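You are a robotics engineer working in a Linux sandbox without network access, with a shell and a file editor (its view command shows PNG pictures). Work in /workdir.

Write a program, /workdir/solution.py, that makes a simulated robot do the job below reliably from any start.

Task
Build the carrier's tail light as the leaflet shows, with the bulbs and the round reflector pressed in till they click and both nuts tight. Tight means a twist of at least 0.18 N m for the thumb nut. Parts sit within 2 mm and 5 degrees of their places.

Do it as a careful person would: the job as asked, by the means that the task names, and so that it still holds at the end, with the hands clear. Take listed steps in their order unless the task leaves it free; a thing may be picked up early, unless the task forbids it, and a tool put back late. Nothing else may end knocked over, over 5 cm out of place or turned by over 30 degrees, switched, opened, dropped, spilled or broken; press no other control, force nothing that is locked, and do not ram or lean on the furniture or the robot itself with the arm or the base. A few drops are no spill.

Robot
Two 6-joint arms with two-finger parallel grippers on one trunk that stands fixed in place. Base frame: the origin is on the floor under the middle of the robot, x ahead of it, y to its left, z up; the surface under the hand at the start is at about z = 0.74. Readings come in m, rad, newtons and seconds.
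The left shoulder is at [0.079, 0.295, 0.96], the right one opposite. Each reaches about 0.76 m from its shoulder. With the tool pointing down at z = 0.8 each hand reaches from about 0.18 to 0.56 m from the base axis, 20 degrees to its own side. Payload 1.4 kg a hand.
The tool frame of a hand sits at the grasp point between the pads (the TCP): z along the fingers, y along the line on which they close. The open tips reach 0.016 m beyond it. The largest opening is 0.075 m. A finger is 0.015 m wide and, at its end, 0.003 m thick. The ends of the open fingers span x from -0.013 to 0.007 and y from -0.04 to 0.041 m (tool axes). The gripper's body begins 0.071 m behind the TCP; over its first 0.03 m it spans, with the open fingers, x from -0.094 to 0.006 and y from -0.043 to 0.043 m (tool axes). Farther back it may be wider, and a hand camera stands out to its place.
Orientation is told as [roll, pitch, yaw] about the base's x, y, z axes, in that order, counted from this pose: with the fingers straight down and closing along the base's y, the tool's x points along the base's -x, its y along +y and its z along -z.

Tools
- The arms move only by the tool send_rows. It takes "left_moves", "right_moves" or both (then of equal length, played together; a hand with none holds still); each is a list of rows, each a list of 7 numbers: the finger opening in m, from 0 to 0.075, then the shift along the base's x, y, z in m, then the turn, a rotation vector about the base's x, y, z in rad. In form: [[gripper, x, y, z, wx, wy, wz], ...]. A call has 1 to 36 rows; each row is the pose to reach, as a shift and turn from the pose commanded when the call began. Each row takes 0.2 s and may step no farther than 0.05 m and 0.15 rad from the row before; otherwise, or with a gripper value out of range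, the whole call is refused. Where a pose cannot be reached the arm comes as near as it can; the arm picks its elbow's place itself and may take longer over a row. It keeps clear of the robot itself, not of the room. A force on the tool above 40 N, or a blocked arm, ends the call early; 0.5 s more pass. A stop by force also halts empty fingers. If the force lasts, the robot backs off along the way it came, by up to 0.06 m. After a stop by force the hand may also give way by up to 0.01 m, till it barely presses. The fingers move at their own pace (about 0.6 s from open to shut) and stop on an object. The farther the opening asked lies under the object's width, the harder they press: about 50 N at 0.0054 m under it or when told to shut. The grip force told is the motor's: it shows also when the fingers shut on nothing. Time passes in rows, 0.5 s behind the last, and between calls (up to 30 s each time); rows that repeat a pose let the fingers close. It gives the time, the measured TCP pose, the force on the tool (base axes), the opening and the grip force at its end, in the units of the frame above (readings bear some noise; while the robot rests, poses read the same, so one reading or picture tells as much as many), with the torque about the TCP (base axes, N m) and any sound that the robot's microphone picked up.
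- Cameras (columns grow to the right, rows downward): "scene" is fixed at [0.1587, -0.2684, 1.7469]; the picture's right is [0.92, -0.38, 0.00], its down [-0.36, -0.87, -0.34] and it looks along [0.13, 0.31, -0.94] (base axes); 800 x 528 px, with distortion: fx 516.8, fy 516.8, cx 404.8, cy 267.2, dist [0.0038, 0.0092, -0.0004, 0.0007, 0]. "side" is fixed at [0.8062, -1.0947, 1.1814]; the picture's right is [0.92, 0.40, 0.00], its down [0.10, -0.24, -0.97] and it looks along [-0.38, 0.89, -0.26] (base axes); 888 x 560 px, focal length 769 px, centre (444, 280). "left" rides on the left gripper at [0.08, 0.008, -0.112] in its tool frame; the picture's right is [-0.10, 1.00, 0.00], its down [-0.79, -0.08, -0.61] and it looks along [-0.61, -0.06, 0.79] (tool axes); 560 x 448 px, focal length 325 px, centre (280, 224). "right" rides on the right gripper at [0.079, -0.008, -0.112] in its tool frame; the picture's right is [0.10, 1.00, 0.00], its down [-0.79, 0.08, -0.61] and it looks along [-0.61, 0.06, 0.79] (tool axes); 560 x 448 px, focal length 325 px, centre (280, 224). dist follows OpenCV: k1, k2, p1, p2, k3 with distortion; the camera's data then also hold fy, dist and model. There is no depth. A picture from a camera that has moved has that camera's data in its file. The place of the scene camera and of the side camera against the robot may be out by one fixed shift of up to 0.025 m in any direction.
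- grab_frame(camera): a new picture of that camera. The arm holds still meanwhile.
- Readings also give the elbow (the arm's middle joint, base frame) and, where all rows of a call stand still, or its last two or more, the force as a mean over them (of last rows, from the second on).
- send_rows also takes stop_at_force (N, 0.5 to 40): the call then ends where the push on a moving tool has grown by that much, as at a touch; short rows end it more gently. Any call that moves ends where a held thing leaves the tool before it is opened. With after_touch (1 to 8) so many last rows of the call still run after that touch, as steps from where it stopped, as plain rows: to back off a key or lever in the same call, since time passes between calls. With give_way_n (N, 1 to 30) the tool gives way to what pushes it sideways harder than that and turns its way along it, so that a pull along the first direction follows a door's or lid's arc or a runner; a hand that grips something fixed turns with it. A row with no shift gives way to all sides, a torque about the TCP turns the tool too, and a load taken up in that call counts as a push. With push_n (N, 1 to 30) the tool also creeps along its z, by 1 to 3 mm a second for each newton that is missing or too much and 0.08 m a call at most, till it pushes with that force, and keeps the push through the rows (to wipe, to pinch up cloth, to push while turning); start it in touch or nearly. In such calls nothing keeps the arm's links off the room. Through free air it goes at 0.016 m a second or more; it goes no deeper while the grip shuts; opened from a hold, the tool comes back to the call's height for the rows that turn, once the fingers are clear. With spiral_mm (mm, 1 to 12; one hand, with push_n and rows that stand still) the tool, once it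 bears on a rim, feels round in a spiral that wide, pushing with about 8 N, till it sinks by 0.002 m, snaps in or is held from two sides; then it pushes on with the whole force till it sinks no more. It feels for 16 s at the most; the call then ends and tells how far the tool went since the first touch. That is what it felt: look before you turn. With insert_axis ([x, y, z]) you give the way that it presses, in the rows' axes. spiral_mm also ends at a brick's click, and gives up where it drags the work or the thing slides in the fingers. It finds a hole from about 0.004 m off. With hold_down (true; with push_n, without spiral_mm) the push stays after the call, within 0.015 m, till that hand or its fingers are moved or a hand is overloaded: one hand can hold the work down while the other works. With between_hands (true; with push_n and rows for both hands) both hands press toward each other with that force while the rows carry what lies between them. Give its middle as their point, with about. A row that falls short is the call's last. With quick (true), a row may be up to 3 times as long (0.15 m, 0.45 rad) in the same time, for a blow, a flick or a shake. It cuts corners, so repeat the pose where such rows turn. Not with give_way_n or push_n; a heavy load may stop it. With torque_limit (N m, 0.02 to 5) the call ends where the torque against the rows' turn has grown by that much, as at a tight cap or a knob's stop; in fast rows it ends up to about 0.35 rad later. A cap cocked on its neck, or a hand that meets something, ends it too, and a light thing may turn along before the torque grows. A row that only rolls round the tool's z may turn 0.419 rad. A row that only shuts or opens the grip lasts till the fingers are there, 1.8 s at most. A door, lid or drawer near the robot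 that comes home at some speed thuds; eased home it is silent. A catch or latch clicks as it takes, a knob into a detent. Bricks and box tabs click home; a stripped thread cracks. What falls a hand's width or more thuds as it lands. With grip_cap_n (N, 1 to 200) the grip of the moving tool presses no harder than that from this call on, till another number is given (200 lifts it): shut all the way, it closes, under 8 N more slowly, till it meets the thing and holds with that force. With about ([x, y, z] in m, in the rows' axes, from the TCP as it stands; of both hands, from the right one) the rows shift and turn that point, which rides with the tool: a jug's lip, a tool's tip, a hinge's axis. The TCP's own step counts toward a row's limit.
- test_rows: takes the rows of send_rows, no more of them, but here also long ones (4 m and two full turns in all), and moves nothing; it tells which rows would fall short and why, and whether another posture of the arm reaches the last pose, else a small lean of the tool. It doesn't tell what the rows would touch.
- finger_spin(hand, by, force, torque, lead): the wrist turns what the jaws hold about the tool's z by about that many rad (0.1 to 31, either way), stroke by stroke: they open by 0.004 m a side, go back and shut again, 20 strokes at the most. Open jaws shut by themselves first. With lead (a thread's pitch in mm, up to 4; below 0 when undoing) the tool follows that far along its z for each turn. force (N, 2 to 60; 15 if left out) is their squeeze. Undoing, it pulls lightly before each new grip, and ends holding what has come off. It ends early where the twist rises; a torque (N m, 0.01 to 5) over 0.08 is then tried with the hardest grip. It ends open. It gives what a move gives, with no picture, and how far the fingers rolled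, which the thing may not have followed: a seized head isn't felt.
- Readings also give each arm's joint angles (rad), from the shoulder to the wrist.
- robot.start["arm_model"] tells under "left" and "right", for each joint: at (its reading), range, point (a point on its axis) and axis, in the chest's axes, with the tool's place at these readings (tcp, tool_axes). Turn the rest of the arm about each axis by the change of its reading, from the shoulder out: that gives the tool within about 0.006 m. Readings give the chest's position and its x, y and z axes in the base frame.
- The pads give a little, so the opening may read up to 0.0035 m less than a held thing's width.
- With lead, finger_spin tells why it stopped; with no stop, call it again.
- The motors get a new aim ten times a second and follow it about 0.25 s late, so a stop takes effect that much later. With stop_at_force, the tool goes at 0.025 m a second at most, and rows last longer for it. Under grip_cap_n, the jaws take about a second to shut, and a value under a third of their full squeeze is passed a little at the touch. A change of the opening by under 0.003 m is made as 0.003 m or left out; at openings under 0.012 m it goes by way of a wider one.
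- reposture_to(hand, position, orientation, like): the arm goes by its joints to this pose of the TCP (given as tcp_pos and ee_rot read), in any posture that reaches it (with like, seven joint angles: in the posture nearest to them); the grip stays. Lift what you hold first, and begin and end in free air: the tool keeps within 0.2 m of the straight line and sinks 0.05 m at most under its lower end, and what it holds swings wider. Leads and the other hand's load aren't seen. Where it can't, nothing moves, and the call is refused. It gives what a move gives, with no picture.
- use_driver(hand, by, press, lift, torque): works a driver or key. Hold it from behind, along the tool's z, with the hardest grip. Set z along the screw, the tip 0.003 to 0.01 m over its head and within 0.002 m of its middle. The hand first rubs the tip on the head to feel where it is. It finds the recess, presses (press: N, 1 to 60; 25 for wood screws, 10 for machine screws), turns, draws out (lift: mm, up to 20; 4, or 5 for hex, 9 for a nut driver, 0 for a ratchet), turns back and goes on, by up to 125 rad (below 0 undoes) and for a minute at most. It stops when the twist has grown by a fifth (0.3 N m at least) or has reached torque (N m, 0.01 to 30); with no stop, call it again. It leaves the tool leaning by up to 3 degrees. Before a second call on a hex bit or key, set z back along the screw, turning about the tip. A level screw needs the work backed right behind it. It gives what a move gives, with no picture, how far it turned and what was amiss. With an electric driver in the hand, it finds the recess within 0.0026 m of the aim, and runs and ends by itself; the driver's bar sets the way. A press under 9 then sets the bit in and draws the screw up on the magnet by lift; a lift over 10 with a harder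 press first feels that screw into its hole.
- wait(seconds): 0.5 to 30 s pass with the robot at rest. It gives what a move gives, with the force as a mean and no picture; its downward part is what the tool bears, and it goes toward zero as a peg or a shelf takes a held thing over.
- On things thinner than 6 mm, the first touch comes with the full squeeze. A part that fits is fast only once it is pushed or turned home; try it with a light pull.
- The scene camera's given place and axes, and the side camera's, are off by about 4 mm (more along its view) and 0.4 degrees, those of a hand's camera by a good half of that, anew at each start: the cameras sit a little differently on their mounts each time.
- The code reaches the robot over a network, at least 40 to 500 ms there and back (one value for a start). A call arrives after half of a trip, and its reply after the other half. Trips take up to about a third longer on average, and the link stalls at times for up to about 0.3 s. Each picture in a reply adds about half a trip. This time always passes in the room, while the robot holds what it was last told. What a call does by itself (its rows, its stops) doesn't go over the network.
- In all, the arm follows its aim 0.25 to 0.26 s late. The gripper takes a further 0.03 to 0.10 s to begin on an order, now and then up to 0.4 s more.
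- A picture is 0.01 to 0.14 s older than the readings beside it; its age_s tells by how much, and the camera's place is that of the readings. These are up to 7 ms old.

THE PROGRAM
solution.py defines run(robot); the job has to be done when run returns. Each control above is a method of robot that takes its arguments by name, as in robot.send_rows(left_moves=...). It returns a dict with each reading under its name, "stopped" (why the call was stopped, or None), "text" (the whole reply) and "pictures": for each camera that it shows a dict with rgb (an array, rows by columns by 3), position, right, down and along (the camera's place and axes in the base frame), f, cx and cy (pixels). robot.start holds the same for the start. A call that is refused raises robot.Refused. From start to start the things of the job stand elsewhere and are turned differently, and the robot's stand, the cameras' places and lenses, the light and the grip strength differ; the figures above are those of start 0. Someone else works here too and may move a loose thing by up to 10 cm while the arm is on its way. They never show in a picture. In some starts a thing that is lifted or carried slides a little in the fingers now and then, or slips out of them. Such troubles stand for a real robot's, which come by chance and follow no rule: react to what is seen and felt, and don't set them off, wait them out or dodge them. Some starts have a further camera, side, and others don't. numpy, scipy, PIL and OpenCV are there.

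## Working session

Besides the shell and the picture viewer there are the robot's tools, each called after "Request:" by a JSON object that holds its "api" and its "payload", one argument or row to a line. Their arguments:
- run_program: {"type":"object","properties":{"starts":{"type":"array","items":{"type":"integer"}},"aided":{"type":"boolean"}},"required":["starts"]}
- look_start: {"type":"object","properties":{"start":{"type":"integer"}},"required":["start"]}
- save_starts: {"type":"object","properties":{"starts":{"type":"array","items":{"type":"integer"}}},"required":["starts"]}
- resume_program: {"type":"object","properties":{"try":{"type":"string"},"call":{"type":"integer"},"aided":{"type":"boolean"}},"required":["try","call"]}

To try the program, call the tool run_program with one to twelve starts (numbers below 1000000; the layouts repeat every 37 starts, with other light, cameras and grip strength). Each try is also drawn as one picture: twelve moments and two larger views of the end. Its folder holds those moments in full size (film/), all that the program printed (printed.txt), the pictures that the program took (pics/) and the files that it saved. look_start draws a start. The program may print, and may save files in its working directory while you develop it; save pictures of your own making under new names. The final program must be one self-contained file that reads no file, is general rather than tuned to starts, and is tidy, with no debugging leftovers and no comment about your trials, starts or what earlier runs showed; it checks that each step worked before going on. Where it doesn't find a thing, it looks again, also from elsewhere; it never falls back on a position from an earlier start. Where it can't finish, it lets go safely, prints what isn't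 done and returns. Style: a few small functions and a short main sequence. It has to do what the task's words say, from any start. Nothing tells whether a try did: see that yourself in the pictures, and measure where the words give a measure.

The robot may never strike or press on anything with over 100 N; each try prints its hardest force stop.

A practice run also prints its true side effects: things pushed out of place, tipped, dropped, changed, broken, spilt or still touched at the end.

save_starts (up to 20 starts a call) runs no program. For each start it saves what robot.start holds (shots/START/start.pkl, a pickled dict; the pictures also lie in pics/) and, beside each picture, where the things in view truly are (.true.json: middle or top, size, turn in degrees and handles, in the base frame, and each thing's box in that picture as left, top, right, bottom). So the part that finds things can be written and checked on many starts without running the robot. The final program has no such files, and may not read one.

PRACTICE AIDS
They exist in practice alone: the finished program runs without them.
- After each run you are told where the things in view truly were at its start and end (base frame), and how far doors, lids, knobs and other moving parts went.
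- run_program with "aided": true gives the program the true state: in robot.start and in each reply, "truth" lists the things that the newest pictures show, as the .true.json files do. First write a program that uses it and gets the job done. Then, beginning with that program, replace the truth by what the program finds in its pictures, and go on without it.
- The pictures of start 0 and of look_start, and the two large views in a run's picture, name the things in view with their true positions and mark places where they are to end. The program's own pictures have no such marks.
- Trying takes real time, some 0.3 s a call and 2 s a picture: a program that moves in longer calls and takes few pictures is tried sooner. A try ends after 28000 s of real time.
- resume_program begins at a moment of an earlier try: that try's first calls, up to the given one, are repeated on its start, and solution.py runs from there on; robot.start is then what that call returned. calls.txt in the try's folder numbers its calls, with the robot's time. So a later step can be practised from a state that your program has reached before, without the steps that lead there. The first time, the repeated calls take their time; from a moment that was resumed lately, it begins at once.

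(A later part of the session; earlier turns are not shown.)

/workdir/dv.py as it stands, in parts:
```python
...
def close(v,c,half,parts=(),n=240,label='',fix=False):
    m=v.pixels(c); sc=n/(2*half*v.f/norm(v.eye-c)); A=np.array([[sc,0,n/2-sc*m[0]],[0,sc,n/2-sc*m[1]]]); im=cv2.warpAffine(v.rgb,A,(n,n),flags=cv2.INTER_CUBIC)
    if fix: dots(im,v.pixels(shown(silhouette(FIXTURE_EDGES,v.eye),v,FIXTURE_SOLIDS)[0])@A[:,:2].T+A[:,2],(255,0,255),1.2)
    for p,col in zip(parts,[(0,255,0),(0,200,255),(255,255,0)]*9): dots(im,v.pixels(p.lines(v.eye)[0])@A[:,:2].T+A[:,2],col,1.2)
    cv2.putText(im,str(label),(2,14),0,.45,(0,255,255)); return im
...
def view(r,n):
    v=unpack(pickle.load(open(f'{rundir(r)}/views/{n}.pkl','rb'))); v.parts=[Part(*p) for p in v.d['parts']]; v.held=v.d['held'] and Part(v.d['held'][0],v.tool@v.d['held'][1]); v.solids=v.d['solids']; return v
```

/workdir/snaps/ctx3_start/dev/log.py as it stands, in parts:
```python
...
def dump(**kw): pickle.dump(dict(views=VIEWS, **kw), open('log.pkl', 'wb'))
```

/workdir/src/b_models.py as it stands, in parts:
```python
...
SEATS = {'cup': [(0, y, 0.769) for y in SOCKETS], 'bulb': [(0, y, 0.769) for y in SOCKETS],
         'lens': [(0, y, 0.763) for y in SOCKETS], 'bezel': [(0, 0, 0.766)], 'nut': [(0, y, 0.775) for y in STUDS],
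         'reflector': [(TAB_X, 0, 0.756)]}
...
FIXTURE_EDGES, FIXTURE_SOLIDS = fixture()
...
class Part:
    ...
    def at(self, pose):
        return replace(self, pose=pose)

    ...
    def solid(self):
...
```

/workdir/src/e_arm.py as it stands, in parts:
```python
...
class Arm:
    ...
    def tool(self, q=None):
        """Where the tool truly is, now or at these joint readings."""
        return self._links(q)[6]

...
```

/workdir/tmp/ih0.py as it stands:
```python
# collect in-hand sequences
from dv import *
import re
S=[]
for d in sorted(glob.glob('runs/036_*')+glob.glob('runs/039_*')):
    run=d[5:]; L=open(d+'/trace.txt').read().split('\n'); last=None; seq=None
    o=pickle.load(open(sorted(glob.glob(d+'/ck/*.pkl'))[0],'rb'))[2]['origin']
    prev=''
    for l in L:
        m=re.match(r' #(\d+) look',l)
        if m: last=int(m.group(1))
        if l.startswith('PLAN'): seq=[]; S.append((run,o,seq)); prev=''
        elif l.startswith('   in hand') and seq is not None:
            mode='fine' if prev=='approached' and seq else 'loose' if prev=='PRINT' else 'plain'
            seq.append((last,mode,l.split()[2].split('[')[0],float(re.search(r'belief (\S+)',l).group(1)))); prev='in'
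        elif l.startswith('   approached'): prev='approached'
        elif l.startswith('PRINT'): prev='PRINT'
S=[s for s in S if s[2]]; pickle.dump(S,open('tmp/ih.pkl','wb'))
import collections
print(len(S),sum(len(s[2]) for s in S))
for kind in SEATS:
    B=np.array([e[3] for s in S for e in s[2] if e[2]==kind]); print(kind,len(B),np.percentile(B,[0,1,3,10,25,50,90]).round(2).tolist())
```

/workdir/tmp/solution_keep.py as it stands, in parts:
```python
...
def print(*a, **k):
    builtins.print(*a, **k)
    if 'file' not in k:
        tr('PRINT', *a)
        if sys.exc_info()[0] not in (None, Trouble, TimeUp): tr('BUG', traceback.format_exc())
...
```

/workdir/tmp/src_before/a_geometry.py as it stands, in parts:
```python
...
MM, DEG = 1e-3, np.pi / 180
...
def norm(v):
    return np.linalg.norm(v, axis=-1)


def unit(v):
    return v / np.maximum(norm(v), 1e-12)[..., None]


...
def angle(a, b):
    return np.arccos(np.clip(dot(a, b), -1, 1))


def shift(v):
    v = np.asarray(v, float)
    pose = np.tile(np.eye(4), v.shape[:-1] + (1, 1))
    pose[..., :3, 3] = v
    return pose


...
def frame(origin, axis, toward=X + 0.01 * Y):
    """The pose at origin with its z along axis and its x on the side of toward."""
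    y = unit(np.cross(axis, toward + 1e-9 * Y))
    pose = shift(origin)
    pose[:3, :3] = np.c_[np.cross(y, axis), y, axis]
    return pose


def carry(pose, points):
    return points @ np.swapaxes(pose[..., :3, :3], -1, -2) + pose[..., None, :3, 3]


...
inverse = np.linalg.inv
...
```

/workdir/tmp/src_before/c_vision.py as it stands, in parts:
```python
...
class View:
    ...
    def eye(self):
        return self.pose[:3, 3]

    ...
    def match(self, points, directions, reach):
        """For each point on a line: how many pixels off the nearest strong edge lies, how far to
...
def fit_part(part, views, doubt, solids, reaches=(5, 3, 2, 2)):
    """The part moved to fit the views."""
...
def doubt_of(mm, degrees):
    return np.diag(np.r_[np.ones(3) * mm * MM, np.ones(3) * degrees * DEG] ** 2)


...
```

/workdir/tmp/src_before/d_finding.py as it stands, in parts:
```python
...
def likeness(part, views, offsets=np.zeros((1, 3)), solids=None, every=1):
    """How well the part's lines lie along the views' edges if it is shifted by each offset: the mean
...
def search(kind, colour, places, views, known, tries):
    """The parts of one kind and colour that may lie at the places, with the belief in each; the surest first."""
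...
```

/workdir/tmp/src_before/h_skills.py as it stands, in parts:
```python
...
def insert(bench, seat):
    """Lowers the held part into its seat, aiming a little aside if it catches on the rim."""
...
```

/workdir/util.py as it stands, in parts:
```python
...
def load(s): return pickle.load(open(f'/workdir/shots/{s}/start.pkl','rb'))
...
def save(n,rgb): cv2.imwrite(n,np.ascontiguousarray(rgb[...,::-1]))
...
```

```bash
cd /workdir; cat > tmp/ih1.py <<'E'
from dv import *
S=pickle.load(open('tmp/ih.pkl','rb'))
ARGS=dict(plain=(0.6,2,8),fine=(0.3,0.5,0),loose=(2,3,8))
def old(view,held,solids,mm,degrees,slide_mm,first):
    options=[]
    across = view.tool[:3, 1]
    plane = frame(0 * X, unit(across * across[2] - Z), across)[:3, :3]
    axes = np.kron(np.eye(2), plane)
    for slid in range(0, slide_mm + 1, 2):
        doubt = doubt_of(np.array([0.5, mm, 1 if slid else mm]), np.array([degrees + slid / 3, 0.6, 1]))
        guess = held.at(shift(slid * MM * plane[:, 2]) @ view.tool @ held.pose)
        seen = fit_part(guess, [view], axes @ doubt @ axes.T, solids, (3, 2, 2))
        options.append((likeness(seen, [view], solids=solids)[0][0] - 0.03 * np.sqrt(slid), seen))
    return max(options, key=lambda option: option[0])[1]
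def evaluate(fs,kinds=None,verbose=False):
    R={f.__name__:[] for f in fs}
    for run,o,seq in S:
        if kinds and seq[0][2] not in kinds: continue
        H={}
        for i,(n,mode,kind,_) in enumerate(seq):
            v=view(run,n)
            if not v.d['held']: continue
            solids=np.array([*FIXTURE_SOLIDS,*[p.solid() for p in v.parts]])
            for f in fs:
                h=H.get(f) or Part(*v.d['held'])
                w=f(v,h,solids,*ARGS[mode],i==0); H[f]=h.at(inverse(v.tool)@w.pose)
                T=[t for t in v.d['truth'] or [] if t['name'].endswith(kind)]
                t=min(T,key=lambda t:norm(np.array(t['centre'])-o-w.middle)) if T else None
                e=(w.middle-np.array(t['centre'])+o)*1e3 if t else np.full(3,np.nan)
                if norm(e)>30: e=e*np.nan
                R[f.__name__].append((run,n,i,mode,kind,v.located,likeness(w,[v],solids=solids)[0][0],e,angle(w.axis,Z)/DEG-(t['tilt'] if t else np.nan)))
    return R
def report(R):
    for name,rows in R.items():
        for kind in SEATS:
            for sel in ('all','fine'):
                r=[x for x in rows if x[4]==kind and x[5] and np.isfinite(x[7][0]) and (sel=='all' or x[3]==sel)]
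                if not r: continue
                E=np.array([x[7] for x in r]); h,z=norm(E[:,:2]),abs(E[:,2]); B=np.array([x[6] for x in r]); t=np.abs([x[8] for x in r])
                print('%-8s %-9s %-4s n%4d  h: rms %.2f >2: %2d >3: %2d | z: rms %.2f >2.5: %2d >4: %2d | tilt>4: %2d | belief mean %.3f <.2: %d'%(name,kind,sel,len(r),np.sqrt((h**2).mean()),(h>2).sum(),(h>3).sum(),np.sqrt((z**2).mean()),(z>2.5).sum(),(z>4).sum(),(t>4).sum(),B.mean(),(B<.2).sum()))
if __name__=='dv' and sys.argv[0].endswith('ih1.py'):
    t=time.time(); R=evaluate([old]); report(R); print(time.time()-t); pickle.dump(R,open('tmp/ih_old.pkl','wb'))
    for x in R['old']:
        if x[6]<.2 or norm(x[7])>3: print(x[0],x[1],x[2],x[3],x[4],'' if x[5] else 'UNLOC','%.2f'%x[6],x[7],'%.0f'%x[8])
E
./py tmp/ih1.py
```

```text
(no output)
```

```bash
cd /workdir; sed -i "s/^if __name__=='dv' and sys.argv/if sys.argv/" tmp/ih1.py; ./py tmp/ih1.py
```

```text
old      cup       all  n 300  h: rms 0.84 >2:  7 >3:  0 | z: rms 0.92 >2.5:  3 >4:  3 | tilt>4: 16 | belief mean 0.413 <.2: 4
old      cup       fine n 101  h: rms 0.91 >2:  4 >3:  0 | z: rms 0.89 >2.5:  1 >4:  1 | tilt>4:  5 | belief mean 0.399 <.2: 1
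old      bulb      all  n 529  h: rms 0.92 >2: 26 >3:  5 | z: rms 2.15 >2.5: 25 >4: 13 | tilt>4: 10 | belief mean 0.401 <.2: 39
old      bulb      fine n 101  h: rms 0.65 >2:  1 >3:  0 | z: rms 2.55 >2.5:  3 >4:  2 | tilt>4:  1 | belief mean 0.308 <.2: 19
old      lens      all  n 279  h: rms 0.71 >2:  2 >3:  0 | z: rms 0.67 >2.5:  0 >4:  0 | tilt>4:  0 | belief mean 0.582 <.2: 0
old      lens      fine n  95  h: rms 0.66 >2:  0 >3:  0 | z: rms 0.77 >2.5:  0 >4:  0 | tilt>4:  0 | belief mean 0.559 <.2: 0
old      bezel     all  n  60  h: rms 0.68 >2:  1 >3:  0 | z: rms 1.24 >2.5:  1 >4:  1 | tilt>4:  1 | belief mean 0.543 <.2: 1
old      bezel     fine n  26  h: rms 0.52 >2:  0 >3:  0 | z: rms 0.42 >2.5:  0 >4:  0 | tilt>4:  1 | belief mean 0.521 <.2: 1
82.00892329216003
036_start13 591 1 plain bulb  0.15 [0.2 0.4 1.2] 1
036_start13 610 2 fine bulb  0.19 [-0.1 -0.7  1.1] 0
036_start13 904 1 plain bulb  0.00 [ 1.   0.4 -0. ] -0
036_start13 1035 1 plain bulb  0.00 [0.6 0.8 0.2] -2
036_start13 1085 2 loose bulb  0.34 [ 0.6 -3.8 -5.4] 4
036_start13 1087 3 plain bulb  0.39 [ 1.8 -1.7 -2.7] -2
036_start19 543 2 loose bulb  0.50 [ 0.4 -0.9  3.1] 0
036_start19 545 3 plain bulb  0.23 [-2.7 -0.5  1.3] 1
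036_start19 634 2 fine bulb  0.08 [0.1 0.5 2.1] -2
036_start19 837 1 plain bulb UNLOC 0.53 [ 2.3 -2.   1.3] -1
036_start19 990 2 fine bulb  0.21 [ 0.7 -1.4 -2.7] -1
036_start26 162 0 plain cup  0.12 [-1.6 -0.6 -6. ] 2
036_start26 164 1 plain cup  0.06 [-1.7  0.7 -6.1] 0
036_start26 171 2 fine cup  0.08 [-1.   0.4 -5.5] -1
036_start26 400 1 plain bulb UNLOC 0.00 [0.9 2.  0. ] -2
036_start26 847 0 plain bulb  0.34 [-0.5 -1.2 -3.8] 0
036_start26 849 1 plain bulb  0.43 [-1.6 -0.1 -3.9] -0
036_start26 865 2 loose bulb  0.46 [-1.6  0.1 -6.5] -1
036_start26 867 3 plain bulb  0.29 [-1.8  1.2 -5.3] -0
036_start31 478 1 plain bulb UNLOC 0.00 [-0.6 -1.8  0.4] -1
036_start31 742 1 plain bulb UNLOC 0.00 [-0.2 -0.7  1. ] -0
036_start31 830 0 plain bulb  0.30 [ 0.5 -0.9 -3.3] -4
036_start31 832 1 plain bulb  0.17 [0.8 2.4 0.4] -4
036_start32 415 1 plain bulb  0.20 [0.1 0.5 0.3] -3
036_start32 1053 0 plain lens UNLOC 0.09 [-1.7 -0.8 -0.2] 1
036_start33 609 1 plain bulb  0.25 [ 1.5  0.8 -7.8] -1
036_start33 668 2 fine bulb  0.18 [-0.5 -0.3  1.9] -0
036_start33 723 1 plain bulb UNLOC 0.00 [ 1.6 -0.1  0.7] 1
036_start36 709 2 fine bulb  0.12 [0.3 0.  0.7] 1
036_start36 933 2 fine bulb  0.17 [ 0.9 -0.5  0.1] -1
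036_start6 732 2 plain bulb  0.39 [-0.4 -1.7 -3.2] 5
036_start6 878 0 plain bulb UNLOC 0.22 [ 0.5 -0.7 -5.6] -1
036_start6 880 1 plain bulb  0.22 [-1.1 -2.4 -4. ] -1
036_start6 1329 0 plain bezel UNLOC 0.31 [-1.6  0.4 -7.6] -0
036_start6 1331 1 plain bezel  0.23 [-2.7 -0.9 -8.8] -1
036_start6 1706 0 plain nut UNLOC 0.14 [nan nan nan] nan
036_start6 1708 1 plain nut  0.07 [nan nan nan] nan
036_start9 244 0 plain cup UNLOC 0.16 [-0.2  0.3 -1.1] 1
036_start9 405 1 plain bulb UNLOC 0.00 [ 2.  -2.5  0.2] -2
036_start9 534 1 plain bulb UNLOC 0.00 [ 0.1 -0.6 -0.7] -2
036_start9 617 0 plain bulb  0.50 [-2.5  2.4  1.6] -1
036_start9 619 1 plain bulb  0.46 [ 0.2 -0.8  3.8] -0
036_start9 1299 0 plain nut UNLOC 0.12 [nan nan nan] nan
036_start9 1301 1 plain nut  0.09 [nan nan nan] nan
039_start74 233 0 plain cup  0.16 [-0.3 -0.2 -1.1] -0
039_start74 348 2 fine bulb  0.16 [-0.1  0.1  1.3] 0
039_start75 589 2 fine bulb  0.17 [-0.1  0.4  0.5] -0
039_start75 1259 4 fine bezel  0.05 [-0.1 -0.2 -0.8] -5
039_start76 386 1 plain bulb  0.18 [-0.6  0.8 -2.1] 1
039_start76 792 0 plain bulb  0.61 [-3.6 -0.6  0.6] -0
039_start76 844 1 plain bulb UNLOC 0.00 [0.3 0.3 0.5] -0
039_start76 1000 1 plain bulb  0.00 [-0.1  0.5  0.4] -0
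039_start77 520 1 plain bulb  0.16 [-0.6  0.2  1.2] -2
039_start77 627 1 plain bulb  0.59 [ 0.6 -3.   0.2] -3
039_start77 682 2 fine bulb  0.20 [0.4 0.5 1.9] -1
039_start77 789 1 plain bulb  0.19 [-1.  -1.8 -1.7] -1
039_start77 1620 4 fine bezel  0.17 [nan nan nan] -6
039_start77 1647 5 fine bezel  0.19 [nan nan nan] -7
039_start77 1678 6 fine bezel  0.18 [nan nan nan] -7
039_start78 587 0 plain bulb  0.19 [-0.9  0.6 -8.3] 1
039_start78 589 1 plain bulb  0.20 [ -1.2   0.6 -16.4] 4
039_start78 591 2 plain bulb  0.10 [ -0.4   0.6 -22.4] 0
039_start78 604 3 fine bulb  0.01 [  0.2   0.3 -22.3] -2
039_start78 738 0 plain bulb  0.04 [-1.9  0.8 -5.8] -33
039_start78 740 1 plain bulb  0.12 [-2.1  1.5 -5.4] -33
039_start78 752 2 fine bulb  0.27 [-1.6  1.3 -5.4] -33
039_start78 1094 2 fine bulb  0.12 [-0.2  0.6  1.5] -2
039_start78 1111 3 fine bulb  0.12 [-0.5  0.4  1.3] -3
039_start78 1130 4 fine bulb  0.13 [0.4 0.6 1.4] -3
039_start78 1148 5 fine bulb  0.17 [ 0.5 -0.1  1.4] -3
039_start78 1166 6 fine bulb  0.13 [-0.2 -0.1  1.4] -2
039_start78 1176 7 loose bulb  0.15 [-0.3 -0.2  1. ] -3
039_start78 1228 2 fine bulb  0.19 [ 0.2 -0.4  1.9] -0
039_start78 1387 0 plain bulb  0.14 [-1.2  3.7 14.8] 75
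039_start78 1389 1 plain bulb  0.10 [nan nan nan] 89
039_start79 321 2 fine bulb  0.10 [-1.   0.3  1.5] -1
039_start81 381 2 fine bulb  0.17 [-0.6  0.3  0.8] 0
039_start81 476 1 plain bulb  0.00 [0.3 0.8 0.1] -3
039_start81 624 1 plain bulb  0.00 [-0.9 -0.1  0.3] -2
039_start82 656 1 plain bulb UNLOC 0.00 [0.6 0.4 0.8] -0
039_start82 704 2 fine bulb  0.15 [-0.6  0.4 -0.1] 1
039_start84 374 0 plain bulb  0.15 [-0.1  0.6  0. ] -1
039_start84 516 2 fine bulb  0.15 [0.4 0.5 0.3] -1
039_start84 563 0 plain bulb  0.20 [-1.1 -0.4 -0.4] -2
```

```bash
cd /workdir; cat > tmp/ih2.py <<'E'
import sys; sys.path.insert(0,'/workdir/tmp')
from ih1 import *
def pics(cases,f=old):
    ims=[]
    for run,n in cases:
        _,o,seq=next(s for s in S if s[0]==run and any(e[0]==n for e in s[2])); h=None
        for i,(m,mode,kind,_) in enumerate(seq):
            v=view(run,m); solids=np.array([*FIXTURE_SOLIDS,*[p.solid() for p in v.parts]]); h=h or Part(*v.d['held'])
            prior=h.at(v.tool@h.pose); w=f(v,h,solids,*ARGS[mode],i==0); h=h.at(inverse(v.tool)@w.pose)
            if m==n: break
        half=.05 if kind=='bezel' else .028
        c=carry(v.tool,12*MM*Z)[0] if kind=='bezel' else prior.middle
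        ims+=[close(v,c,half,[],260,'%s %d'%(run[-7:],n)),close(v,c,half,[prior,w],260,'%.2f %.2f'%(likeness(prior,[v],solids=solids)[0][0],likeness(w,[v],solids=solids)[0][0]))]
    save('tmp/show.png',sheet(ims,6))
if sys.argv[0].endswith('ih2.py'): pics([(a.split(':')[0],int(a.split(':')[1])) for a in sys.argv[1:]])
E
./py tmp/ih2.py 036_start13:1085 036_start26:162 036_start26:847 036_start26:865 036_start33:609 036_start6:878 036_start6:1329 039_start78:587 039_start78:589 036_start31:830 036_start9:617 039_start76:792
```

```text
(no output)
```

View /workdir/tmp/show.png

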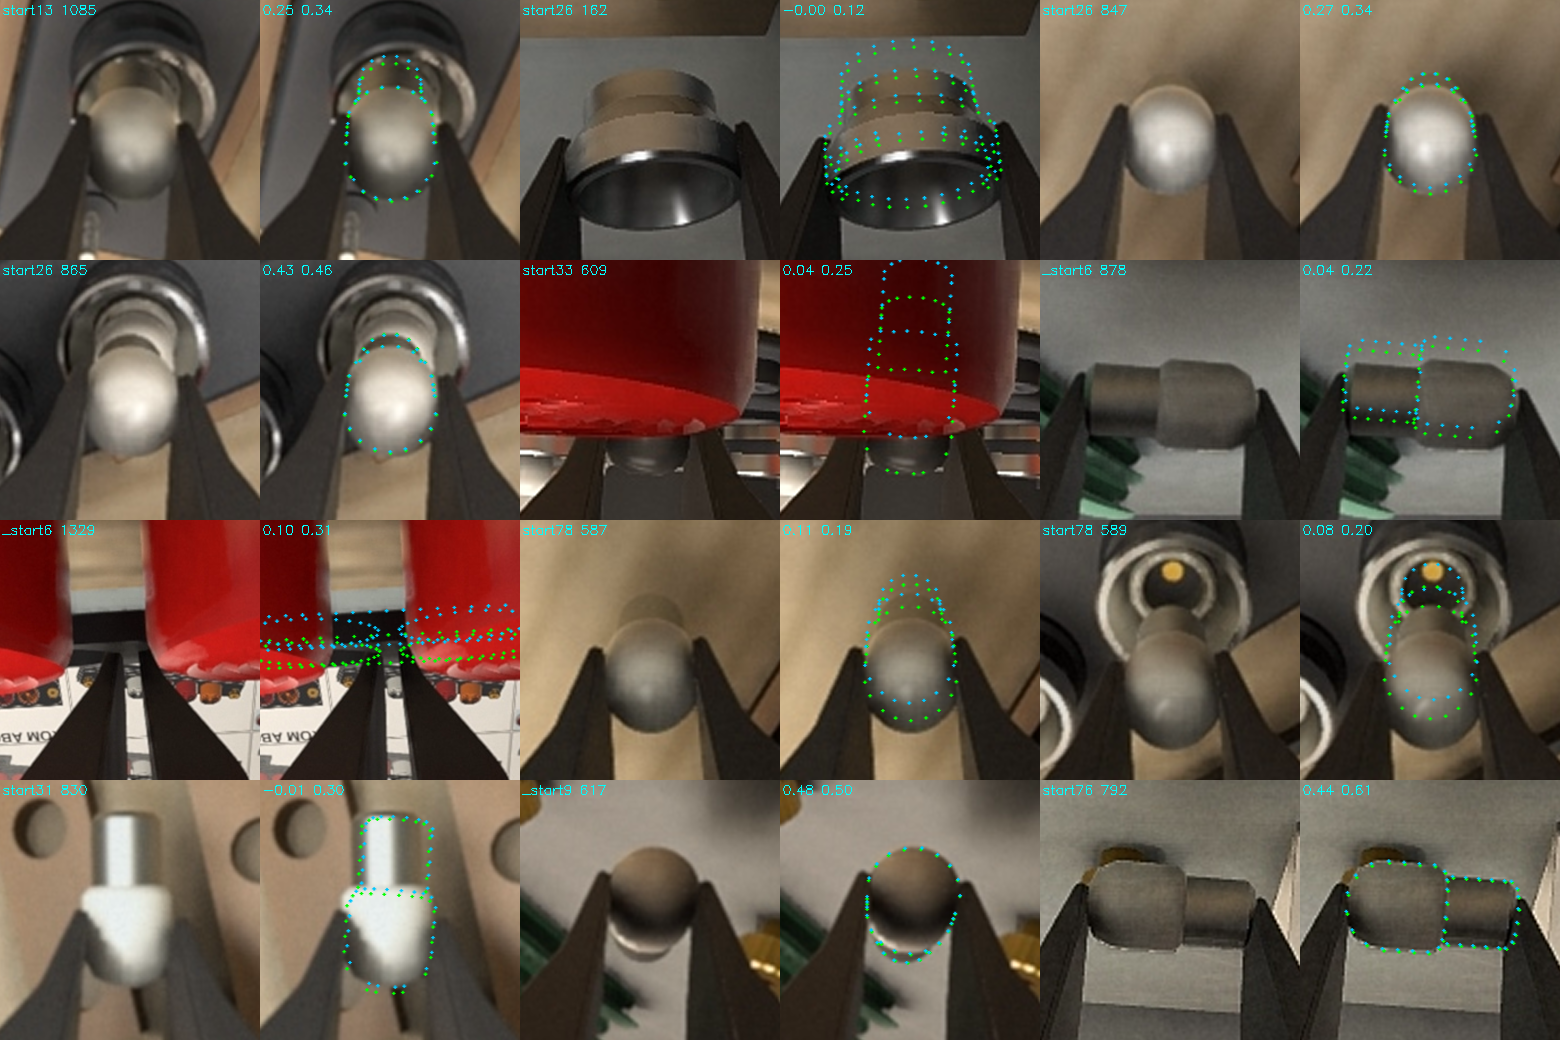

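```bash
cd /workdir; sed -i "s#glob.glob('runs/036_\*')+#glob.glob('runs/029_start7')+glob.glob('runs/032_*')+glob.glob('runs/036_*')+#" tmp/ih0.py; ./py tmp/ih0.py | head -1; cat > tmp/ih3.py <<'E'
import sys; sys.path.insert(0,'/workdir/tmp')
from ih1 import *
def make(name,up_first,up,floor,pen):
    def f(view,held,solids,mm,degrees,slide_mm,first):
        options=[]
        across = view.tool[:3, 1]
        plane = frame(0 * X, unit(across * across[2] - Z), across)[:3, :3]
        axes = np.kron(np.eye(2), plane)
        lo=-(up_first if first or mm>1 else up) if slide_mm else 0
        for slid in range(lo, slide_mm + 1, 2):
            doubt = doubt_of(np.array([0.5, mm, 1 if slid else mm]), np.array([degrees + max(slid,0) / 3, 0.6, 1]))
            guess = held.at(shift(slid * MM * plane[:, 2]) @ view.tool @ held.pose)
            seen = fit_part(guess, [view], axes @ doubt @ axes.T, solids, (3, 2, 2))
            l=likeness(seen, [view], solids=solids)[0][0]
            options.append((l - pen * np.sqrt(abs(slid)) if slid else max(l,floor), seen))
        return max(options, key=lambda option: option[0])[1]
    f.__name__=name; return f
if sys.argv[0].endswith('ih3.py'):
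    fs=[old,make('a',6,6,.22,.03),make('b',6,6,.28,.03)]
    t=time.time(); R=evaluate(fs,['bulb','cup']); report(R); print(time.time()-t); pickle.dump(R,open('tmp/ih_R.pkl','wb'))
    for xs in zip(*R.values()):
        if max(norm(x[7]) for x in xs)>3.3: x=xs[0]; print(x[0],x[1],x[2],x[3],x[4],'' if x[5] else 'UNLOC',*['| %.2f %s %.0f'%(x[6],x[7],x[8]) for x in xs])
E
./py tmp/ih3.py
```

```text
798 2246
old      cup       all  n 487  h: rms 0.91 >2: 24 >3:  0 | z: rms 0.97 >2.5: 13 >4:  4 | tilt>4: 41 | belief mean 0.404 <.2: 9
old      cup       fine n 167  h: rms 1.02 >2: 13 >3:  0 | z: rms 1.04 >2.5:  6 >4:  2 | tilt>4: 17 | belief mean 0.387 <.2: 4
old      bulb      all  n 810  h: rms 0.90 >2: 33 >3:  6 | z: rms 1.85 >2.5: 31 >4: 13 | tilt>4: 16 | belief mean 0.405 <.2: 46
old      bulb      fine n 151  h: rms 0.65 >2:  1 >3:  0 | z: rms 2.19 >2.5:  4 >4:  2 | tilt>4:  1 | belief mean 0.306 <.2: 22
a        cup       all  n 487  h: rms 0.91 >2: 20 >3:  0 | z: rms 0.84 >2.5:  7 >4:  1 | tilt>4: 41 | belief mean 0.408 <.2: 5
a        cup       fine n 167  h: rms 1.00 >2: 10 >3:  0 | z: rms 0.91 >2.5:  3 >4:  1 | tilt>4: 17 | belief mean 0.389 <.2: 3
a        bulb      all  n 810  h: rms 0.93 >2: 34 >3:  6 | z: rms 1.52 >2.5: 51 >4: 15 | tilt>4: 16 | belief mean 0.412 <.2: 39
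a        bulb      fine n 151  h: rms 0.71 >2:  1 >3:  0 | z: rms 1.42 >2.5:  6 >4:  2 | tilt>4:  1 | belief mean 0.308 <.2: 20
b        cup       all  n 487  h: rms 0.92 >2: 19 >3:  2 | z: rms 0.83 >2.5:  6 >4:  1 | tilt>4: 41 | belief mean 0.406 <.2: 7
b        cup       fine n 167  h: rms 1.02 >2: 10 >3:  1 | z: rms 0.83 >2.5:  1 >4:  0 | tilt>4: 17 | belief mean 0.388 <.2: 3
b        bulb      all  n 810  h: rms 0.92 >2: 35 >3:  5 | z: rms 1.49 >2.5: 46 >4: 14 | tilt>4: 15 | belief mean 0.410 <.2: 40
b        bulb      fine n 151  h: rms 0.70 >2:  1 >3:  0 | z: rms 1.41 >2.5:  6 >4:  2 | tilt>4:  1 | belief mean 0.309 <.2: 20
149.39715099334717
029_start7 297 0 plain bulb  | 0.30 [-0.6  0.2  0.5] -1 | 0.37 [-1.7 -0.3  3. ] -2 | 0.37 [-1.7 -0.3  3. ] -2
032_start17 211 0 plain cup UNLOC | 0.22 [-2.8  0.2 -1.9] 2 | 0.39 [-3.1  0.3  1.7] 0 | 0.39 [-3.1  0.3  1.7] 0
032_start22 261 1 plain cup  | 0.46 [-1.5  1.7  1.6] -2 | 0.46 [-1.5  1.7  1.6] -2 | 0.43 [-2.2  2.6  2.5] -0
032_start22 267 2 fine cup  | 0.43 [-1.3  1.8  0.9] -3 | 0.43 [-1.3  1.8  0.9] -3 | 0.43 [-2.1  2.7  2. ] -0
032_start23 348 1 plain bulb  | 0.25 [ 1.2 -0.8  1.9] 0 | 0.30 [ 1.4 -1.   3. ] -1 | 0.25 [ 1.2 -0.8  1.9] 0
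032_start23 691 0 plain bulb  | 0.36 [-0.4 -0.5  0.7] 1 | 0.63 [-1.3 -0.1  3.6] 0 | 0.63 [-1.3 -0.1  3.6] 0
032_start23 699 2 fine bulb  | 0.38 [-0.3 -0.2  1.6] 1 | 0.30 [-0.8 -1.6  3.9] -0 | 0.30 [-0.8 -1.6  3.9] -0
032_start24 208 1 plain cup  | 0.22 [ 2.3 -0.2 -2.5] -13 | 0.16 [ 1.8 -0.4 -0.9] -14 | 0.16 [ 1.8 -0.4 -0.9] -14
032_start24 214 2 fine cup  | 0.20 [ 2.3  0.2 -2.4] -14 | 0.15 [ 1.7  0.1 -0.8] -14 | 0.15 [ 1.7  0.1 -0.8] -14
032_start24 240 4 fine cup  | 0.21 [ 2.5 -0.8 -2.6] -13 | 0.16 [ 1.6 -0.8 -1.2] -13 | 0.16 [ 1.6 -0.8 -1.2] -13
032_start24 256 5 fine cup  | 0.23 [ 2.5 -0.3 -2.5] -12 | 0.21 [ 1.5 -0.2 -1.1] -13 | 0.21 [ 1.5 -0.2 -1.1] -13
032_start24 296 7 loose cup  | 0.25 [ 1.9 -0.8 -3.2] -9 | 0.31 [ 1.2 -0.6 -2.3] -9 | 0.31 [ 1.2 -0.6 -2.3] -9
032_start24 298 8 plain cup  | 0.29 [ 2.   1.  -3.3] -9 | 0.30 [ 1.4  0.6 -2.6] -8 | 0.30 [ 1.4  0.6 -2.6] -8
032_start28 97 1 plain cup  | 0.27 [ 2.3  0.1 -3.8] -11 | 0.27 [ 2.3  0.1 -3.8] -11 | 0.19 [ 2.4 -0.  -1.7] -13
032_start28 111 2 fine cup  | 0.33 [ 2.3  0.1 -3.3] -11 | 0.33 [ 2.3  0.1 -3.3] -11 | 0.21 [ 2.4 -0.1 -1. ] -14
032_start28 122 3 fine cup  | 0.34 [ 2.1  0.3 -4.1] -11 | 0.34 [ 2.1  0.3 -4.1] -11 | 0.20 [ 2.2 -0.1 -1.8] -13
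036_start13 1085 2 loose bulb  | 0.34 [ 0.6 -3.8 -5.4] 4 | 0.34 [ 0.6 -3.8 -5.4] 4 | 0.28 [ 0.4 -2.4 -2. ] -2
036_start13 1087 3 plain bulb  | 0.39 [ 1.8 -1.7 -2.7] -2 | 0.39 [ 1.8 -1.7 -2.7] -2 | 0.37 [ 0.5 -0.1  0.4] -0
036_start19 837 1 plain bulb UNLOC | 0.53 [ 2.3 -2.   1.3] -1 | 0.53 [ 2.3 -2.   1.3] -1 | 0.53 [ 2.3 -2.   1.3] -1
036_start26 162 0 plain cup  | 0.12 [-1.6 -0.6 -6. ] 2 | 0.34 [-1.8 -0.4  1.5] 1 | -0.00 [-1.7 -0.6 -4.3] 1
036_start26 164 1 plain cup  | 0.06 [-1.7  0.7 -6.1] 0 | 0.33 [-2.1  1.2  1.7] 1 | 0.42 [-1.5  0.7  0.2] 1
036_start26 171 2 fine cup  | 0.08 [-1.   0.4 -5.5] -1 | 0.33 [-1.7  0.9  2.2] 1 | 0.42 [-0.9  0.6  0.7] 1
036_start26 810 1 plain bulb  | 0.28 [-0.3 -0.4  0.5] -3 | 0.43 [-0.1 -0.8  6.2] -4 | 0.43 [-0.1 -0.8  6.2] -4
036_start26 847 0 plain bulb  | 0.34 [-0.5 -1.2 -3.8] 0 | 0.34 [-0.5 -1.2 -3.8] 0 | 0.34 [-0.5 -1.2 -3.8] 0
036_start26 849 1 plain bulb  | 0.43 [-1.6 -0.1 -3.9] -0 | 0.43 [-1.6 -0.1 -3.9] -0 | 0.43 [-1.6 -0.1 -3.9] -0
036_start26 865 2 loose bulb  | 0.46 [-1.6  0.1 -6.5] -1 | 0.46 [-1.6  0.1 -6.5] -1 | 0.46 [-1.6  0.1 -6.5] -1
036_start26 867 3 plain bulb  | 0.29 [-1.8  1.2 -5.3] -0 | 0.29 [-1.8  1.2 -5.3] -0 | 0.29 [-1.8  1.2 -5.3] -0
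036_start31 587 1 plain bulb  | 0.29 [0.3 0.3 0.1] 4 | 0.36 [0.4 0.7 3.5] -0 | 0.36 [0.4 0.7 3.5] -0
036_start31 611 2 loose bulb  | 0.26 [-0.   0.4  0.9] 2 | 0.32 [0.3 1.2 4.2] -1 | 0.32 [0.3 1.2 4.2] -1
036_start31 614 3 plain bulb  | 0.51 [-0.2  0.3  0.9] 1 | 0.51 [-0.5 -0.2  4.2] -1 | 0.51 [-0.5 -0.2  4.2] -1
036_start31 742 1 plain bulb UNLOC | 0.00 [-0.2 -0.7  1. ] -0 | 0.28 [-0.3 -0.6  5. ] -0 | 0.00 [-0.2 -0.7  1. ] -0
036_start31 830 0 plain bulb  | 0.30 [ 0.5 -0.9 -3.3] -4 | 0.30 [ 0.5 -0.9 -3.3] -4 | 0.24 [ 1.6 -1.6  0.1] -3
036_start33 609 1 plain bulb  | 0.25 [ 1.5  0.8 -7.8] -1 | 0.18 [ 1.5  0.7 -0.5] -1 | 0.18 [ 1.5  0.7 -0.5] -1
036_start6 449 1 plain bulb  | 0.22 [ 0.7 -0.6  2. ] -2 | 0.38 [ 0.9 -0.3  5.3] -0 | 0.38 [ 0.9 -0.3  5.3] -0
036_start6 557 1 plain bulb  | 0.41 [-0.1 -1.4  1.8] -7 | 0.48 [ 0.1 -1.   3.4] -8 | 0.33 [0.3 0.8 4.4] 0
036_start6 732 2 plain bulb  | 0.39 [-0.4 -1.7 -3.2] 5 | 0.39 [-0.4 -1.7 -3.2] 5 | 0.39 [-0.4 -1.7 -3.2] 5
036_start6 766 1 plain bulb  | 0.37 [-0.3 -0.4  1.2] 1 | 0.45 [-0.3 -1.5  6.1] -3 | 0.45 [-0.3 -1.5  6.1] -3
036_start6 768 2 plain bulb  | 0.40 [-0.4  0.   0.5] -3 | 0.41 [-0.6 -1.4  5.2] 0 | 0.41 [-0.6 -1.4  5.2] 0
036_start6 799 3 fine bulb  | 0.42 [-0.   0.1  0.4] -2 | 0.36 [-0.1 -1.4  5.2] 1 | 0.36 [-0.1 -1.4  5.2] 1
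036_start6 878 0 plain bulb UNLOC | 0.22 [ 0.5 -0.7 -5.6] -1 | 0.49 [ 0.5 -0.7 -0.5] -1 | 0.49 [ 0.5 -0.7 -0.5] -1
036_start6 880 1 plain bulb  | 0.22 [-1.1 -2.4 -4. ] -1 | 0.57 [-0.4 -0.9  1.4] -1 | 0.57 [-0.4 -0.9  1.4] -1
036_start9 534 1 plain bulb UNLOC | 0.00 [ 0.1 -0.6 -0.7] -2 | 0.30 [ 0.1 -0.6  4. ] -2 | 0.00 [ 0.1 -0.6 -0.7] -2
036_start9 617 0 plain bulb  | 0.50 [-2.5  2.4  1.6] -1 | 0.50 [-2.5  2.4  1.6] -1 | 0.50 [-2.5  2.4  1.6] -1
036_start9 619 1 plain bulb  | 0.46 [ 0.2 -0.8  3.8] -0 | 0.46 [ 0.2 -0.8  3.8] -0 | 0.46 [ 0.2 -0.8  3.8] -0
039_start76 792 0 plain bulb  | 0.61 [-3.6 -0.6  0.6] -0 | 0.61 [-3.6 -0.6  0.6] -0 | 0.61 [-3.6 -0.6  0.6] -0
039_start76 844 1 plain bulb UNLOC | 0.00 [0.3 0.3 0.5] -0 | 0.30 [0.4 0.1 7.7] -0 | 0.00 [0.3 0.3 0.5] -0
039_start76 1000 1 plain bulb  | 0.00 [-0.1  0.5  0.4] -0 | 0.32 [-0.1  0.5  4. ] -0 | 0.00 [-0.1  0.5  0.4] -0
039_start77 665 0 plain bulb  | 0.39 [-1.  -0.2  1.7] -1 | 0.49 [-1.5  0.3  2.9] -1 | 0.49 [-1.5  0.3  2.9] -1
039_start77 682 2 fine bulb  | 0.20 [0.4 0.5 1.9] -1 | 0.22 [0.7 1.1 3.1] -1 | 0.22 [0.7 1.1 3.1] -1
039_start78 587 0 plain bulb  | 0.19 [-0.9  0.6 -8.3] 1 | 0.52 [-0.4  0.   1. ] 1 | 0.52 [-0.4  0.   1. ] 1
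039_start78 589 1 plain bulb  | 0.20 [ -1.2   0.6 -16.4] 4 | 0.33 [-0.7 -0.2  1.3] -0 | 0.33 [-0.7 -0.2  1.3] -0
039_start78 591 2 plain bulb  | 0.10 [ -0.4   0.6 -22.4] 0 | 0.33 [-0.6  0.3  1.5] 0 | 0.33 [-0.6  0.3  1.5] 0
039_start78 604 3 fine bulb  | 0.01 [  0.2   0.3 -22.3] -2 | 0.47 [-0.4  0.   1.5] -0 | 0.47 [-0.4  0.   1.5] -0
039_start78 738 0 plain bulb  | 0.04 [-1.9  0.8 -5.8] -33 | 0.04 [-1.9  0.8 -5.8] -33 | 0.04 [-1.9  0.8 -5.8] -33
039_start78 740 1 plain bulb  | 0.12 [-2.1  1.5 -5.4] -33 | 0.12 [-2.1  1.5 -5.4] -33 | 0.12 [-2.1  1.5 -5.4] -33
039_start78 752 2 fine bulb  | 0.27 [-1.6  1.3 -5.4] -33 | 0.27 [-1.6  1.3 -5.4] -33 | 0.27 [-1.6  1.3 -5.4] -33
039_start78 1387 0 plain bulb  | 0.14 [-1.2  3.7 14.8] 75 | 0.14 [-1.2  3.7 14.8] 75 | 0.14 [-1.2  3.7 14.8] 75
039_start82 464 1 plain bulb  | 0.43 [ 1.5 -0.8  1.6] 0 | 0.47 [ 1.8 -1.3  2.5] -0 | 0.47 [ 1.8 -1.3  2.5] -0
039_start84 430 1 plain bulb  | 0.38 [-0.1  0.2 -1.7] -1 | 0.37 [-0.3  1.1  3.4] -3 | 0.37 [-0.3  1.1  3.4] -3
```

```bash
cd /workdir; cat > tmp/ih4.py <<'E'
import sys; sys.path.insert(0,'/workdir/tmp')
from ih3 import *
fs=[make('c',6,0,.25,.03),make('d',6,0,.25,.05),make('e',6,4,.25,.08)]
t=time.time(); R=evaluate(fs); R={'old':evaluate([old])['old'],**R}; report(R); print(time.time()-t); pickle.dump(R,open('tmp/ih_R.pkl','wb'))
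for xs in zip(*R.values()):
    if max(norm(x[7]) for x in xs[1:])>3.6: x=xs[0]; print(x[0],x[1],x[2],x[3],x[4],'' if x[5] else 'UNLOC',*['| %.2f %s %.0f'%(x[6],x[7],x[8]) for x in xs])
E
./py tmp/ih4.py | grep -v 'lens  '
```

```text
old      cup       all  n 487  h: rms 0.91 >2: 24 >3:  0 | z: rms 0.97 >2.5: 13 >4:  4 | tilt>4: 41 | belief mean 0.404 <.2: 9
old      cup       fine n 167  h: rms 1.02 >2: 13 >3:  0 | z: rms 1.04 >2.5:  6 >4:  2 | tilt>4: 17 | belief mean 0.387 <.2: 4
old      bulb      all  n 810  h: rms 0.90 >2: 33 >3:  6 | z: rms 1.85 >2.5: 31 >4: 13 | tilt>4: 16 | belief mean 0.405 <.2: 46
old      bulb      fine n 151  h: rms 0.65 >2:  1 >3:  0 | z: rms 2.19 >2.5:  4 >4:  2 | tilt>4:  1 | belief mean 0.306 <.2: 22
old      bezel     all  n  86  h: rms 0.65 >2:  1 >3:  0 | z: rms 1.06 >2.5:  1 >4:  1 | tilt>4:  1 | belief mean 0.558 <.2: 1
old      bezel     fine n  35  h: rms 0.54 >2:  0 >3:  0 | z: rms 0.38 >2.5:  0 >4:  0 | tilt>4:  1 | belief mean 0.535 <.2: 1
c        cup       all  n 487  h: rms 0.91 >2: 20 >3:  0 | z: rms 0.80 >2.5:  4 >4:  0 | tilt>4: 41 | belief mean 0.406 <.2: 6
c        cup       fine n 167  h: rms 1.00 >2: 10 >3:  0 | z: rms 0.83 >2.5:  1 >4:  0 | tilt>4: 17 | belief mean 0.387 <.2: 3
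c        bulb      all  n 810  h: rms 0.92 >2: 33 >3:  6 | z: rms 1.41 >2.5: 39 >4:  7 | tilt>4: 16 | belief mean 0.410 <.2: 39
c        bulb      fine n 151  h: rms 0.69 >2:  1 >3:  0 | z: rms 1.34 >2.5:  6 >4:  1 | tilt>4:  1 | belief mean 0.308 <.2: 20
c        bezel     all  n  86  h: rms 0.65 >2:  1 >3:  0 | z: rms 0.47 >2.5:  0 >4:  0 | tilt>4:  1 | belief mean 0.558 <.2: 1
c        bezel     fine n  35  h: rms 0.54 >2:  0 >3:  0 | z: rms 0.38 >2.5:  0 >4:  0 | tilt>4:  1 | belief mean 0.535 <.2: 1
d        cup       all  n 487  h: rms 0.92 >2: 19 >3:  2 | z: rms 0.85 >2.5:  8 >4:  3 | tilt>4: 38 | belief mean 0.400 <.2: 9
d        cup       fine n 167  h: rms 1.03 >2: 11 >3:  1 | z: rms 0.86 >2.5:  2 >4:  1 | tilt>4: 16 | belief mean 0.381 <.2: 4
d        bulb      all  n 810  h: rms 0.87 >2: 27 >3:  4 | z: rms 1.28 >2.5: 24 >4:  4 | tilt>4: 14 | belief mean 0.407 <.2: 40
d        bulb      fine n 151  h: rms 0.65 >2:  1 >3:  0 | z: rms 1.28 >2.5:  4 >4:  1 | tilt>4:  1 | belief mean 0.308 <.2: 20
d        bezel     all  n  86  h: rms 0.65 >2:  1 >3:  0 | z: rms 0.47 >2.5:  0 >4:  0 | tilt>4:  1 | belief mean 0.558 <.2: 1
d        bezel     fine n  35  h: rms 0.54 >2:  0 >3:  0 | z: rms 0.38 >2.5:  0 >4:  0 | tilt>4:  1 | belief mean 0.535 <.2: 1
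e        cup       all  n 487  h: rms 0.90 >2: 16 >3:  2 | z: rms 0.78 >2.5:  4 >4:  1 | tilt>4: 35 | belief mean 0.398 <.2: 8
e        cup       fine n 167  h: rms 1.01 >2:  9 >3:  1 | z: rms 0.77 >2.5:  0 >4:  0 | tilt>4: 15 | belief mean 0.380 <.2: 3
e        bulb      all  n 810  h: rms 0.86 >2: 27 >3:  4 | z: rms 1.25 >2.5: 19 >4:  4 | tilt>4: 12 | belief mean 0.406 <.2: 43
e        bulb      fine n 151  h: rms 0.64 >2:  1 >3:  0 | z: rms 1.23 >2.5:  3 >4:  1 | tilt>4:  1 | belief mean 0.309 <.2: 21
e        bezel     all  n  86  h: rms 0.65 >2:  1 >3:  0 | z: rms 0.47 >2.5:  0 >4:  0 | tilt>4:  1 | belief mean 0.558 <.2: 1
e        bezel     fine n  35  h: rms 0.54 >2:  0 >3:  0 | z: rms 0.38 >2.5:  0 >4:  0 | tilt>4:  1 | belief mean 0.535 <.2: 1
362.6544976234436
032_start18 383 1 plain bulb  | 0.28 [0.6 2.2 1.6] -1 | 0.28 [0.6 2.2 1.6] -1 | 0.29 [0.6 2.8 2.4] -1 | 0.29 [0.6 2.8 2.4] -1
032_start22 261 1 plain cup  | 0.46 [-1.5  1.7  1.6] -2 | 0.46 [-1.5  1.7  1.6] -2 | 0.43 [-2.2  2.6  2.5] -0 | 0.43 [-2.2  2.6  2.5] -0
032_start22 267 2 fine cup  | 0.43 [-1.3  1.8  0.9] -3 | 0.43 [-1.3  1.8  0.9] -3 | 0.43 [-2.1  2.7  2. ] -0 | 0.43 [-2.1  2.7  2. ] -0
032_start23 691 0 plain bulb  | 0.36 [-0.4 -0.5  0.7] 1 | 0.63 [-1.3 -0.1  3.6] 0 | 0.63 [-1.3 -0.1  3.6] 0 | 0.60 [-0.8 -0.2  2.7] 0
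032_start23 699 2 fine bulb  | 0.38 [-0.3 -0.2  1.6] 1 | 0.30 [-0.8 -1.6  3.9] -0 | 0.30 [-0.8 -1.6  3.9] -0 | 0.33 [-0.6 -1.1  3.1] 0
036_start13 1085 2 loose bulb  | 0.34 [ 0.6 -3.8 -5.4] 4 | 0.34 [ 0.6 -3.8 -5.4] 4 | 0.28 [ 0.4 -2.4 -2. ] -2 | 0.28 [ 0.4 -2.4 -2. ] -2
036_start13 1087 3 plain bulb  | 0.39 [ 1.8 -1.7 -2.7] -2 | 0.39 [ 1.8 -1.7 -2.7] -2 | 0.37 [ 0.5 -0.1  0.4] -0 | 0.37 [ 0.5 -0.1  0.4] -0
036_start26 162 0 plain cup  | 0.12 [-1.6 -0.6 -6. ] 2 | 0.34 [-1.8 -0.4  1.5] 1 | -0.00 [-1.7 -0.6 -4.3] 1 | -0.00 [-1.7 -0.6 -4.3] 1
036_start26 164 1 plain cup  | 0.06 [-1.7  0.7 -6.1] 0 | 0.33 [-2.1  1.2  1.7] 1 | 0.01 [-1.7  0.9 -4.4] 1 | 0.42 [-1.5  0.7  0.2] 1
036_start26 171 2 fine cup  | 0.08 [-1.   0.4 -5.5] -1 | 0.33 [-1.7  0.9  2.2] 1 | 0.07 [-1.3  0.8 -4.1] 1 | 0.42 [-0.9  0.6  0.7] 1
036_start26 847 0 plain bulb  | 0.34 [-0.5 -1.2 -3.8] 0 | 0.34 [-0.5 -1.2 -3.8] 0 | 0.26 [-0.4 -0.2 -0.2] 1 | 0.26 [-0.4 -0.2 -0.2] 1
036_start26 849 1 plain bulb  | 0.43 [-1.6 -0.1 -3.9] -0 | 0.43 [-1.6 -0.1 -3.9] -0 | 0.50 [-0.6 -0.7 -0.3] -1 | 0.50 [-0.6 -0.7 -0.3] -1
036_start26 865 2 loose bulb  | 0.46 [-1.6  0.1 -6.5] -1 | 0.46 [-1.6  0.1 -6.5] -1 | 0.41 [ 0.1 -0.9  0. ] -1 | 0.41 [ 0.1 -0.9  0. ] -1
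036_start26 867 3 plain bulb  | 0.29 [-1.8  1.2 -5.3] -0 | 0.29 [-1.8  1.2 -5.3] -0 | 0.34 [ 0.2 -0.3  1.2] -1 | 0.34 [ 0.2 -0.3  1.2] -1
036_start31 611 2 loose bulb  | 0.26 [-0.   0.4  0.9] 2 | 0.34 [0.3 1.  3.6] -1 | 0.27 [0.1 0.9 2.5] 1 | 0.27 [0.1 0.9 2.5] 1
036_start6 732 2 plain bulb  | 0.39 [-0.4 -1.7 -3.2] 5 | 0.39 [-0.4 -1.7 -3.2] 5 | 0.43 [ 1.1 -0.4  3.8] 0 | 0.43 [ 1.1 -0.4  3.8] 0
036_start9 617 0 plain bulb  | 0.50 [-2.5  2.4  1.6] -1 | 0.50 [-2.5  2.4  1.6] -1 | 0.50 [-2.5  2.4  1.6] -1 | 0.50 [-2.5  2.4  1.6] -1
036_start9 619 1 plain bulb  | 0.46 [ 0.2 -0.8  3.8] -0 | 0.46 [ 0.2 -0.8  3.8] -0 | 0.46 [ 0.2 -0.8  3.8] -0 | 0.46 [ 0.2 -0.8  3.8] -0
039_start76 792 0 plain bulb  | 0.61 [-3.6 -0.6  0.6] -0 | 0.61 [-3.6 -0.6  0.6] -0 | 0.61 [-3.6 -0.6  0.6] -0 | 0.61 [-3.6 -0.6  0.6] -0
039_start78 738 0 plain bulb  | 0.04 [-1.9  0.8 -5.8] -33 | 0.04 [-1.9  0.8 -5.8] -33 | 0.04 [-1.9  0.8 -5.8] -33 | 0.04 [-1.9  0.8 -5.8] -33
039_start78 740 1 plain bulb  | 0.12 [-2.1  1.5 -5.4] -33 | 0.12 [-2.1  1.5 -5.4] -33 | 0.12 [-2.1  1.5 -5.4] -33 | 0.12 [-2.1  1.5 -5.4] -33
039_start78 752 2 fine bulb  | 0.27 [-1.6  1.3 -5.4] -33 | 0.27 [-1.6  1.3 -5.4] -33 | 0.27 [-1.6  1.3 -5.4] -33 | 0.27 [-1.6  1.3 -5.4] -33
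039_start78 1387 0 plain bulb  | 0.14 [-1.2  3.7 14.8] 75 | 0.14 [-1.2  3.7 14.8] 75 | 0.14 [-1.2  3.7 14.8] 75 | 0.14 [-1.2  3.7 14.8] 75
```

```bash
cd /workdir; ./py - <<'E'
import glob,re,numpy as np
for d in sorted(glob.glob('runs/029_start7')+glob.glob('runs/03[269]_*')):
    last=None
    for l in open(d+'/trace.txt'):
        m=re.match(r' #(\d+) look',l)
        if m: last=m.group(1)
        if l.startswith('   in hand'):
            mv=np.array(re.search(r'moved \[([^\]]*)\]',l).group(1).split(),float)
            if np.linalg.norm(mv)>2.8: print(d[5:],last,l.split()[2].split('[')[0],l[l.index('moved'):l.index(' mid')])
E
./py tmp/ih2.py 032_start24:208 032_start24:240 032_start28:97 032_start28:111 032_start22:261 032_start22:267 
```

```text
032_start28 1475 nut moved [2.5 -0.0 2.7] belief 0.39 
036_start13 1085 bulb moved [-1.3 0.1 3.5] belief 0.34 OFF 6.7
036_start19 291 cup moved [0.2 -0.1 5.2] belief 0.47 
036_start31 740 bulb moved [-1.4 0.5 3.4] belief 0.49 OFF 3.7
036_start36 652 bulb moved [-1.2 0.2 3.1] belief 0.50 
036_start6 1329 bezel moved [5.6 0.0 5.6] belief 0.31 OFF 7.7
039_start76 1368 bezel moved [-1.2 -0.0 3.0] belief 0.50 
039_start77 789 bulb moved [2.3 -0.1 1.7] belief 0.21 
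039_start78 589 bulb moved [0.2 -0.1 6.4] belief 0.12 OFF 8.4
039_start84 430 bulb moved [-1.6 0.1 2.3] belief 0.38 
```

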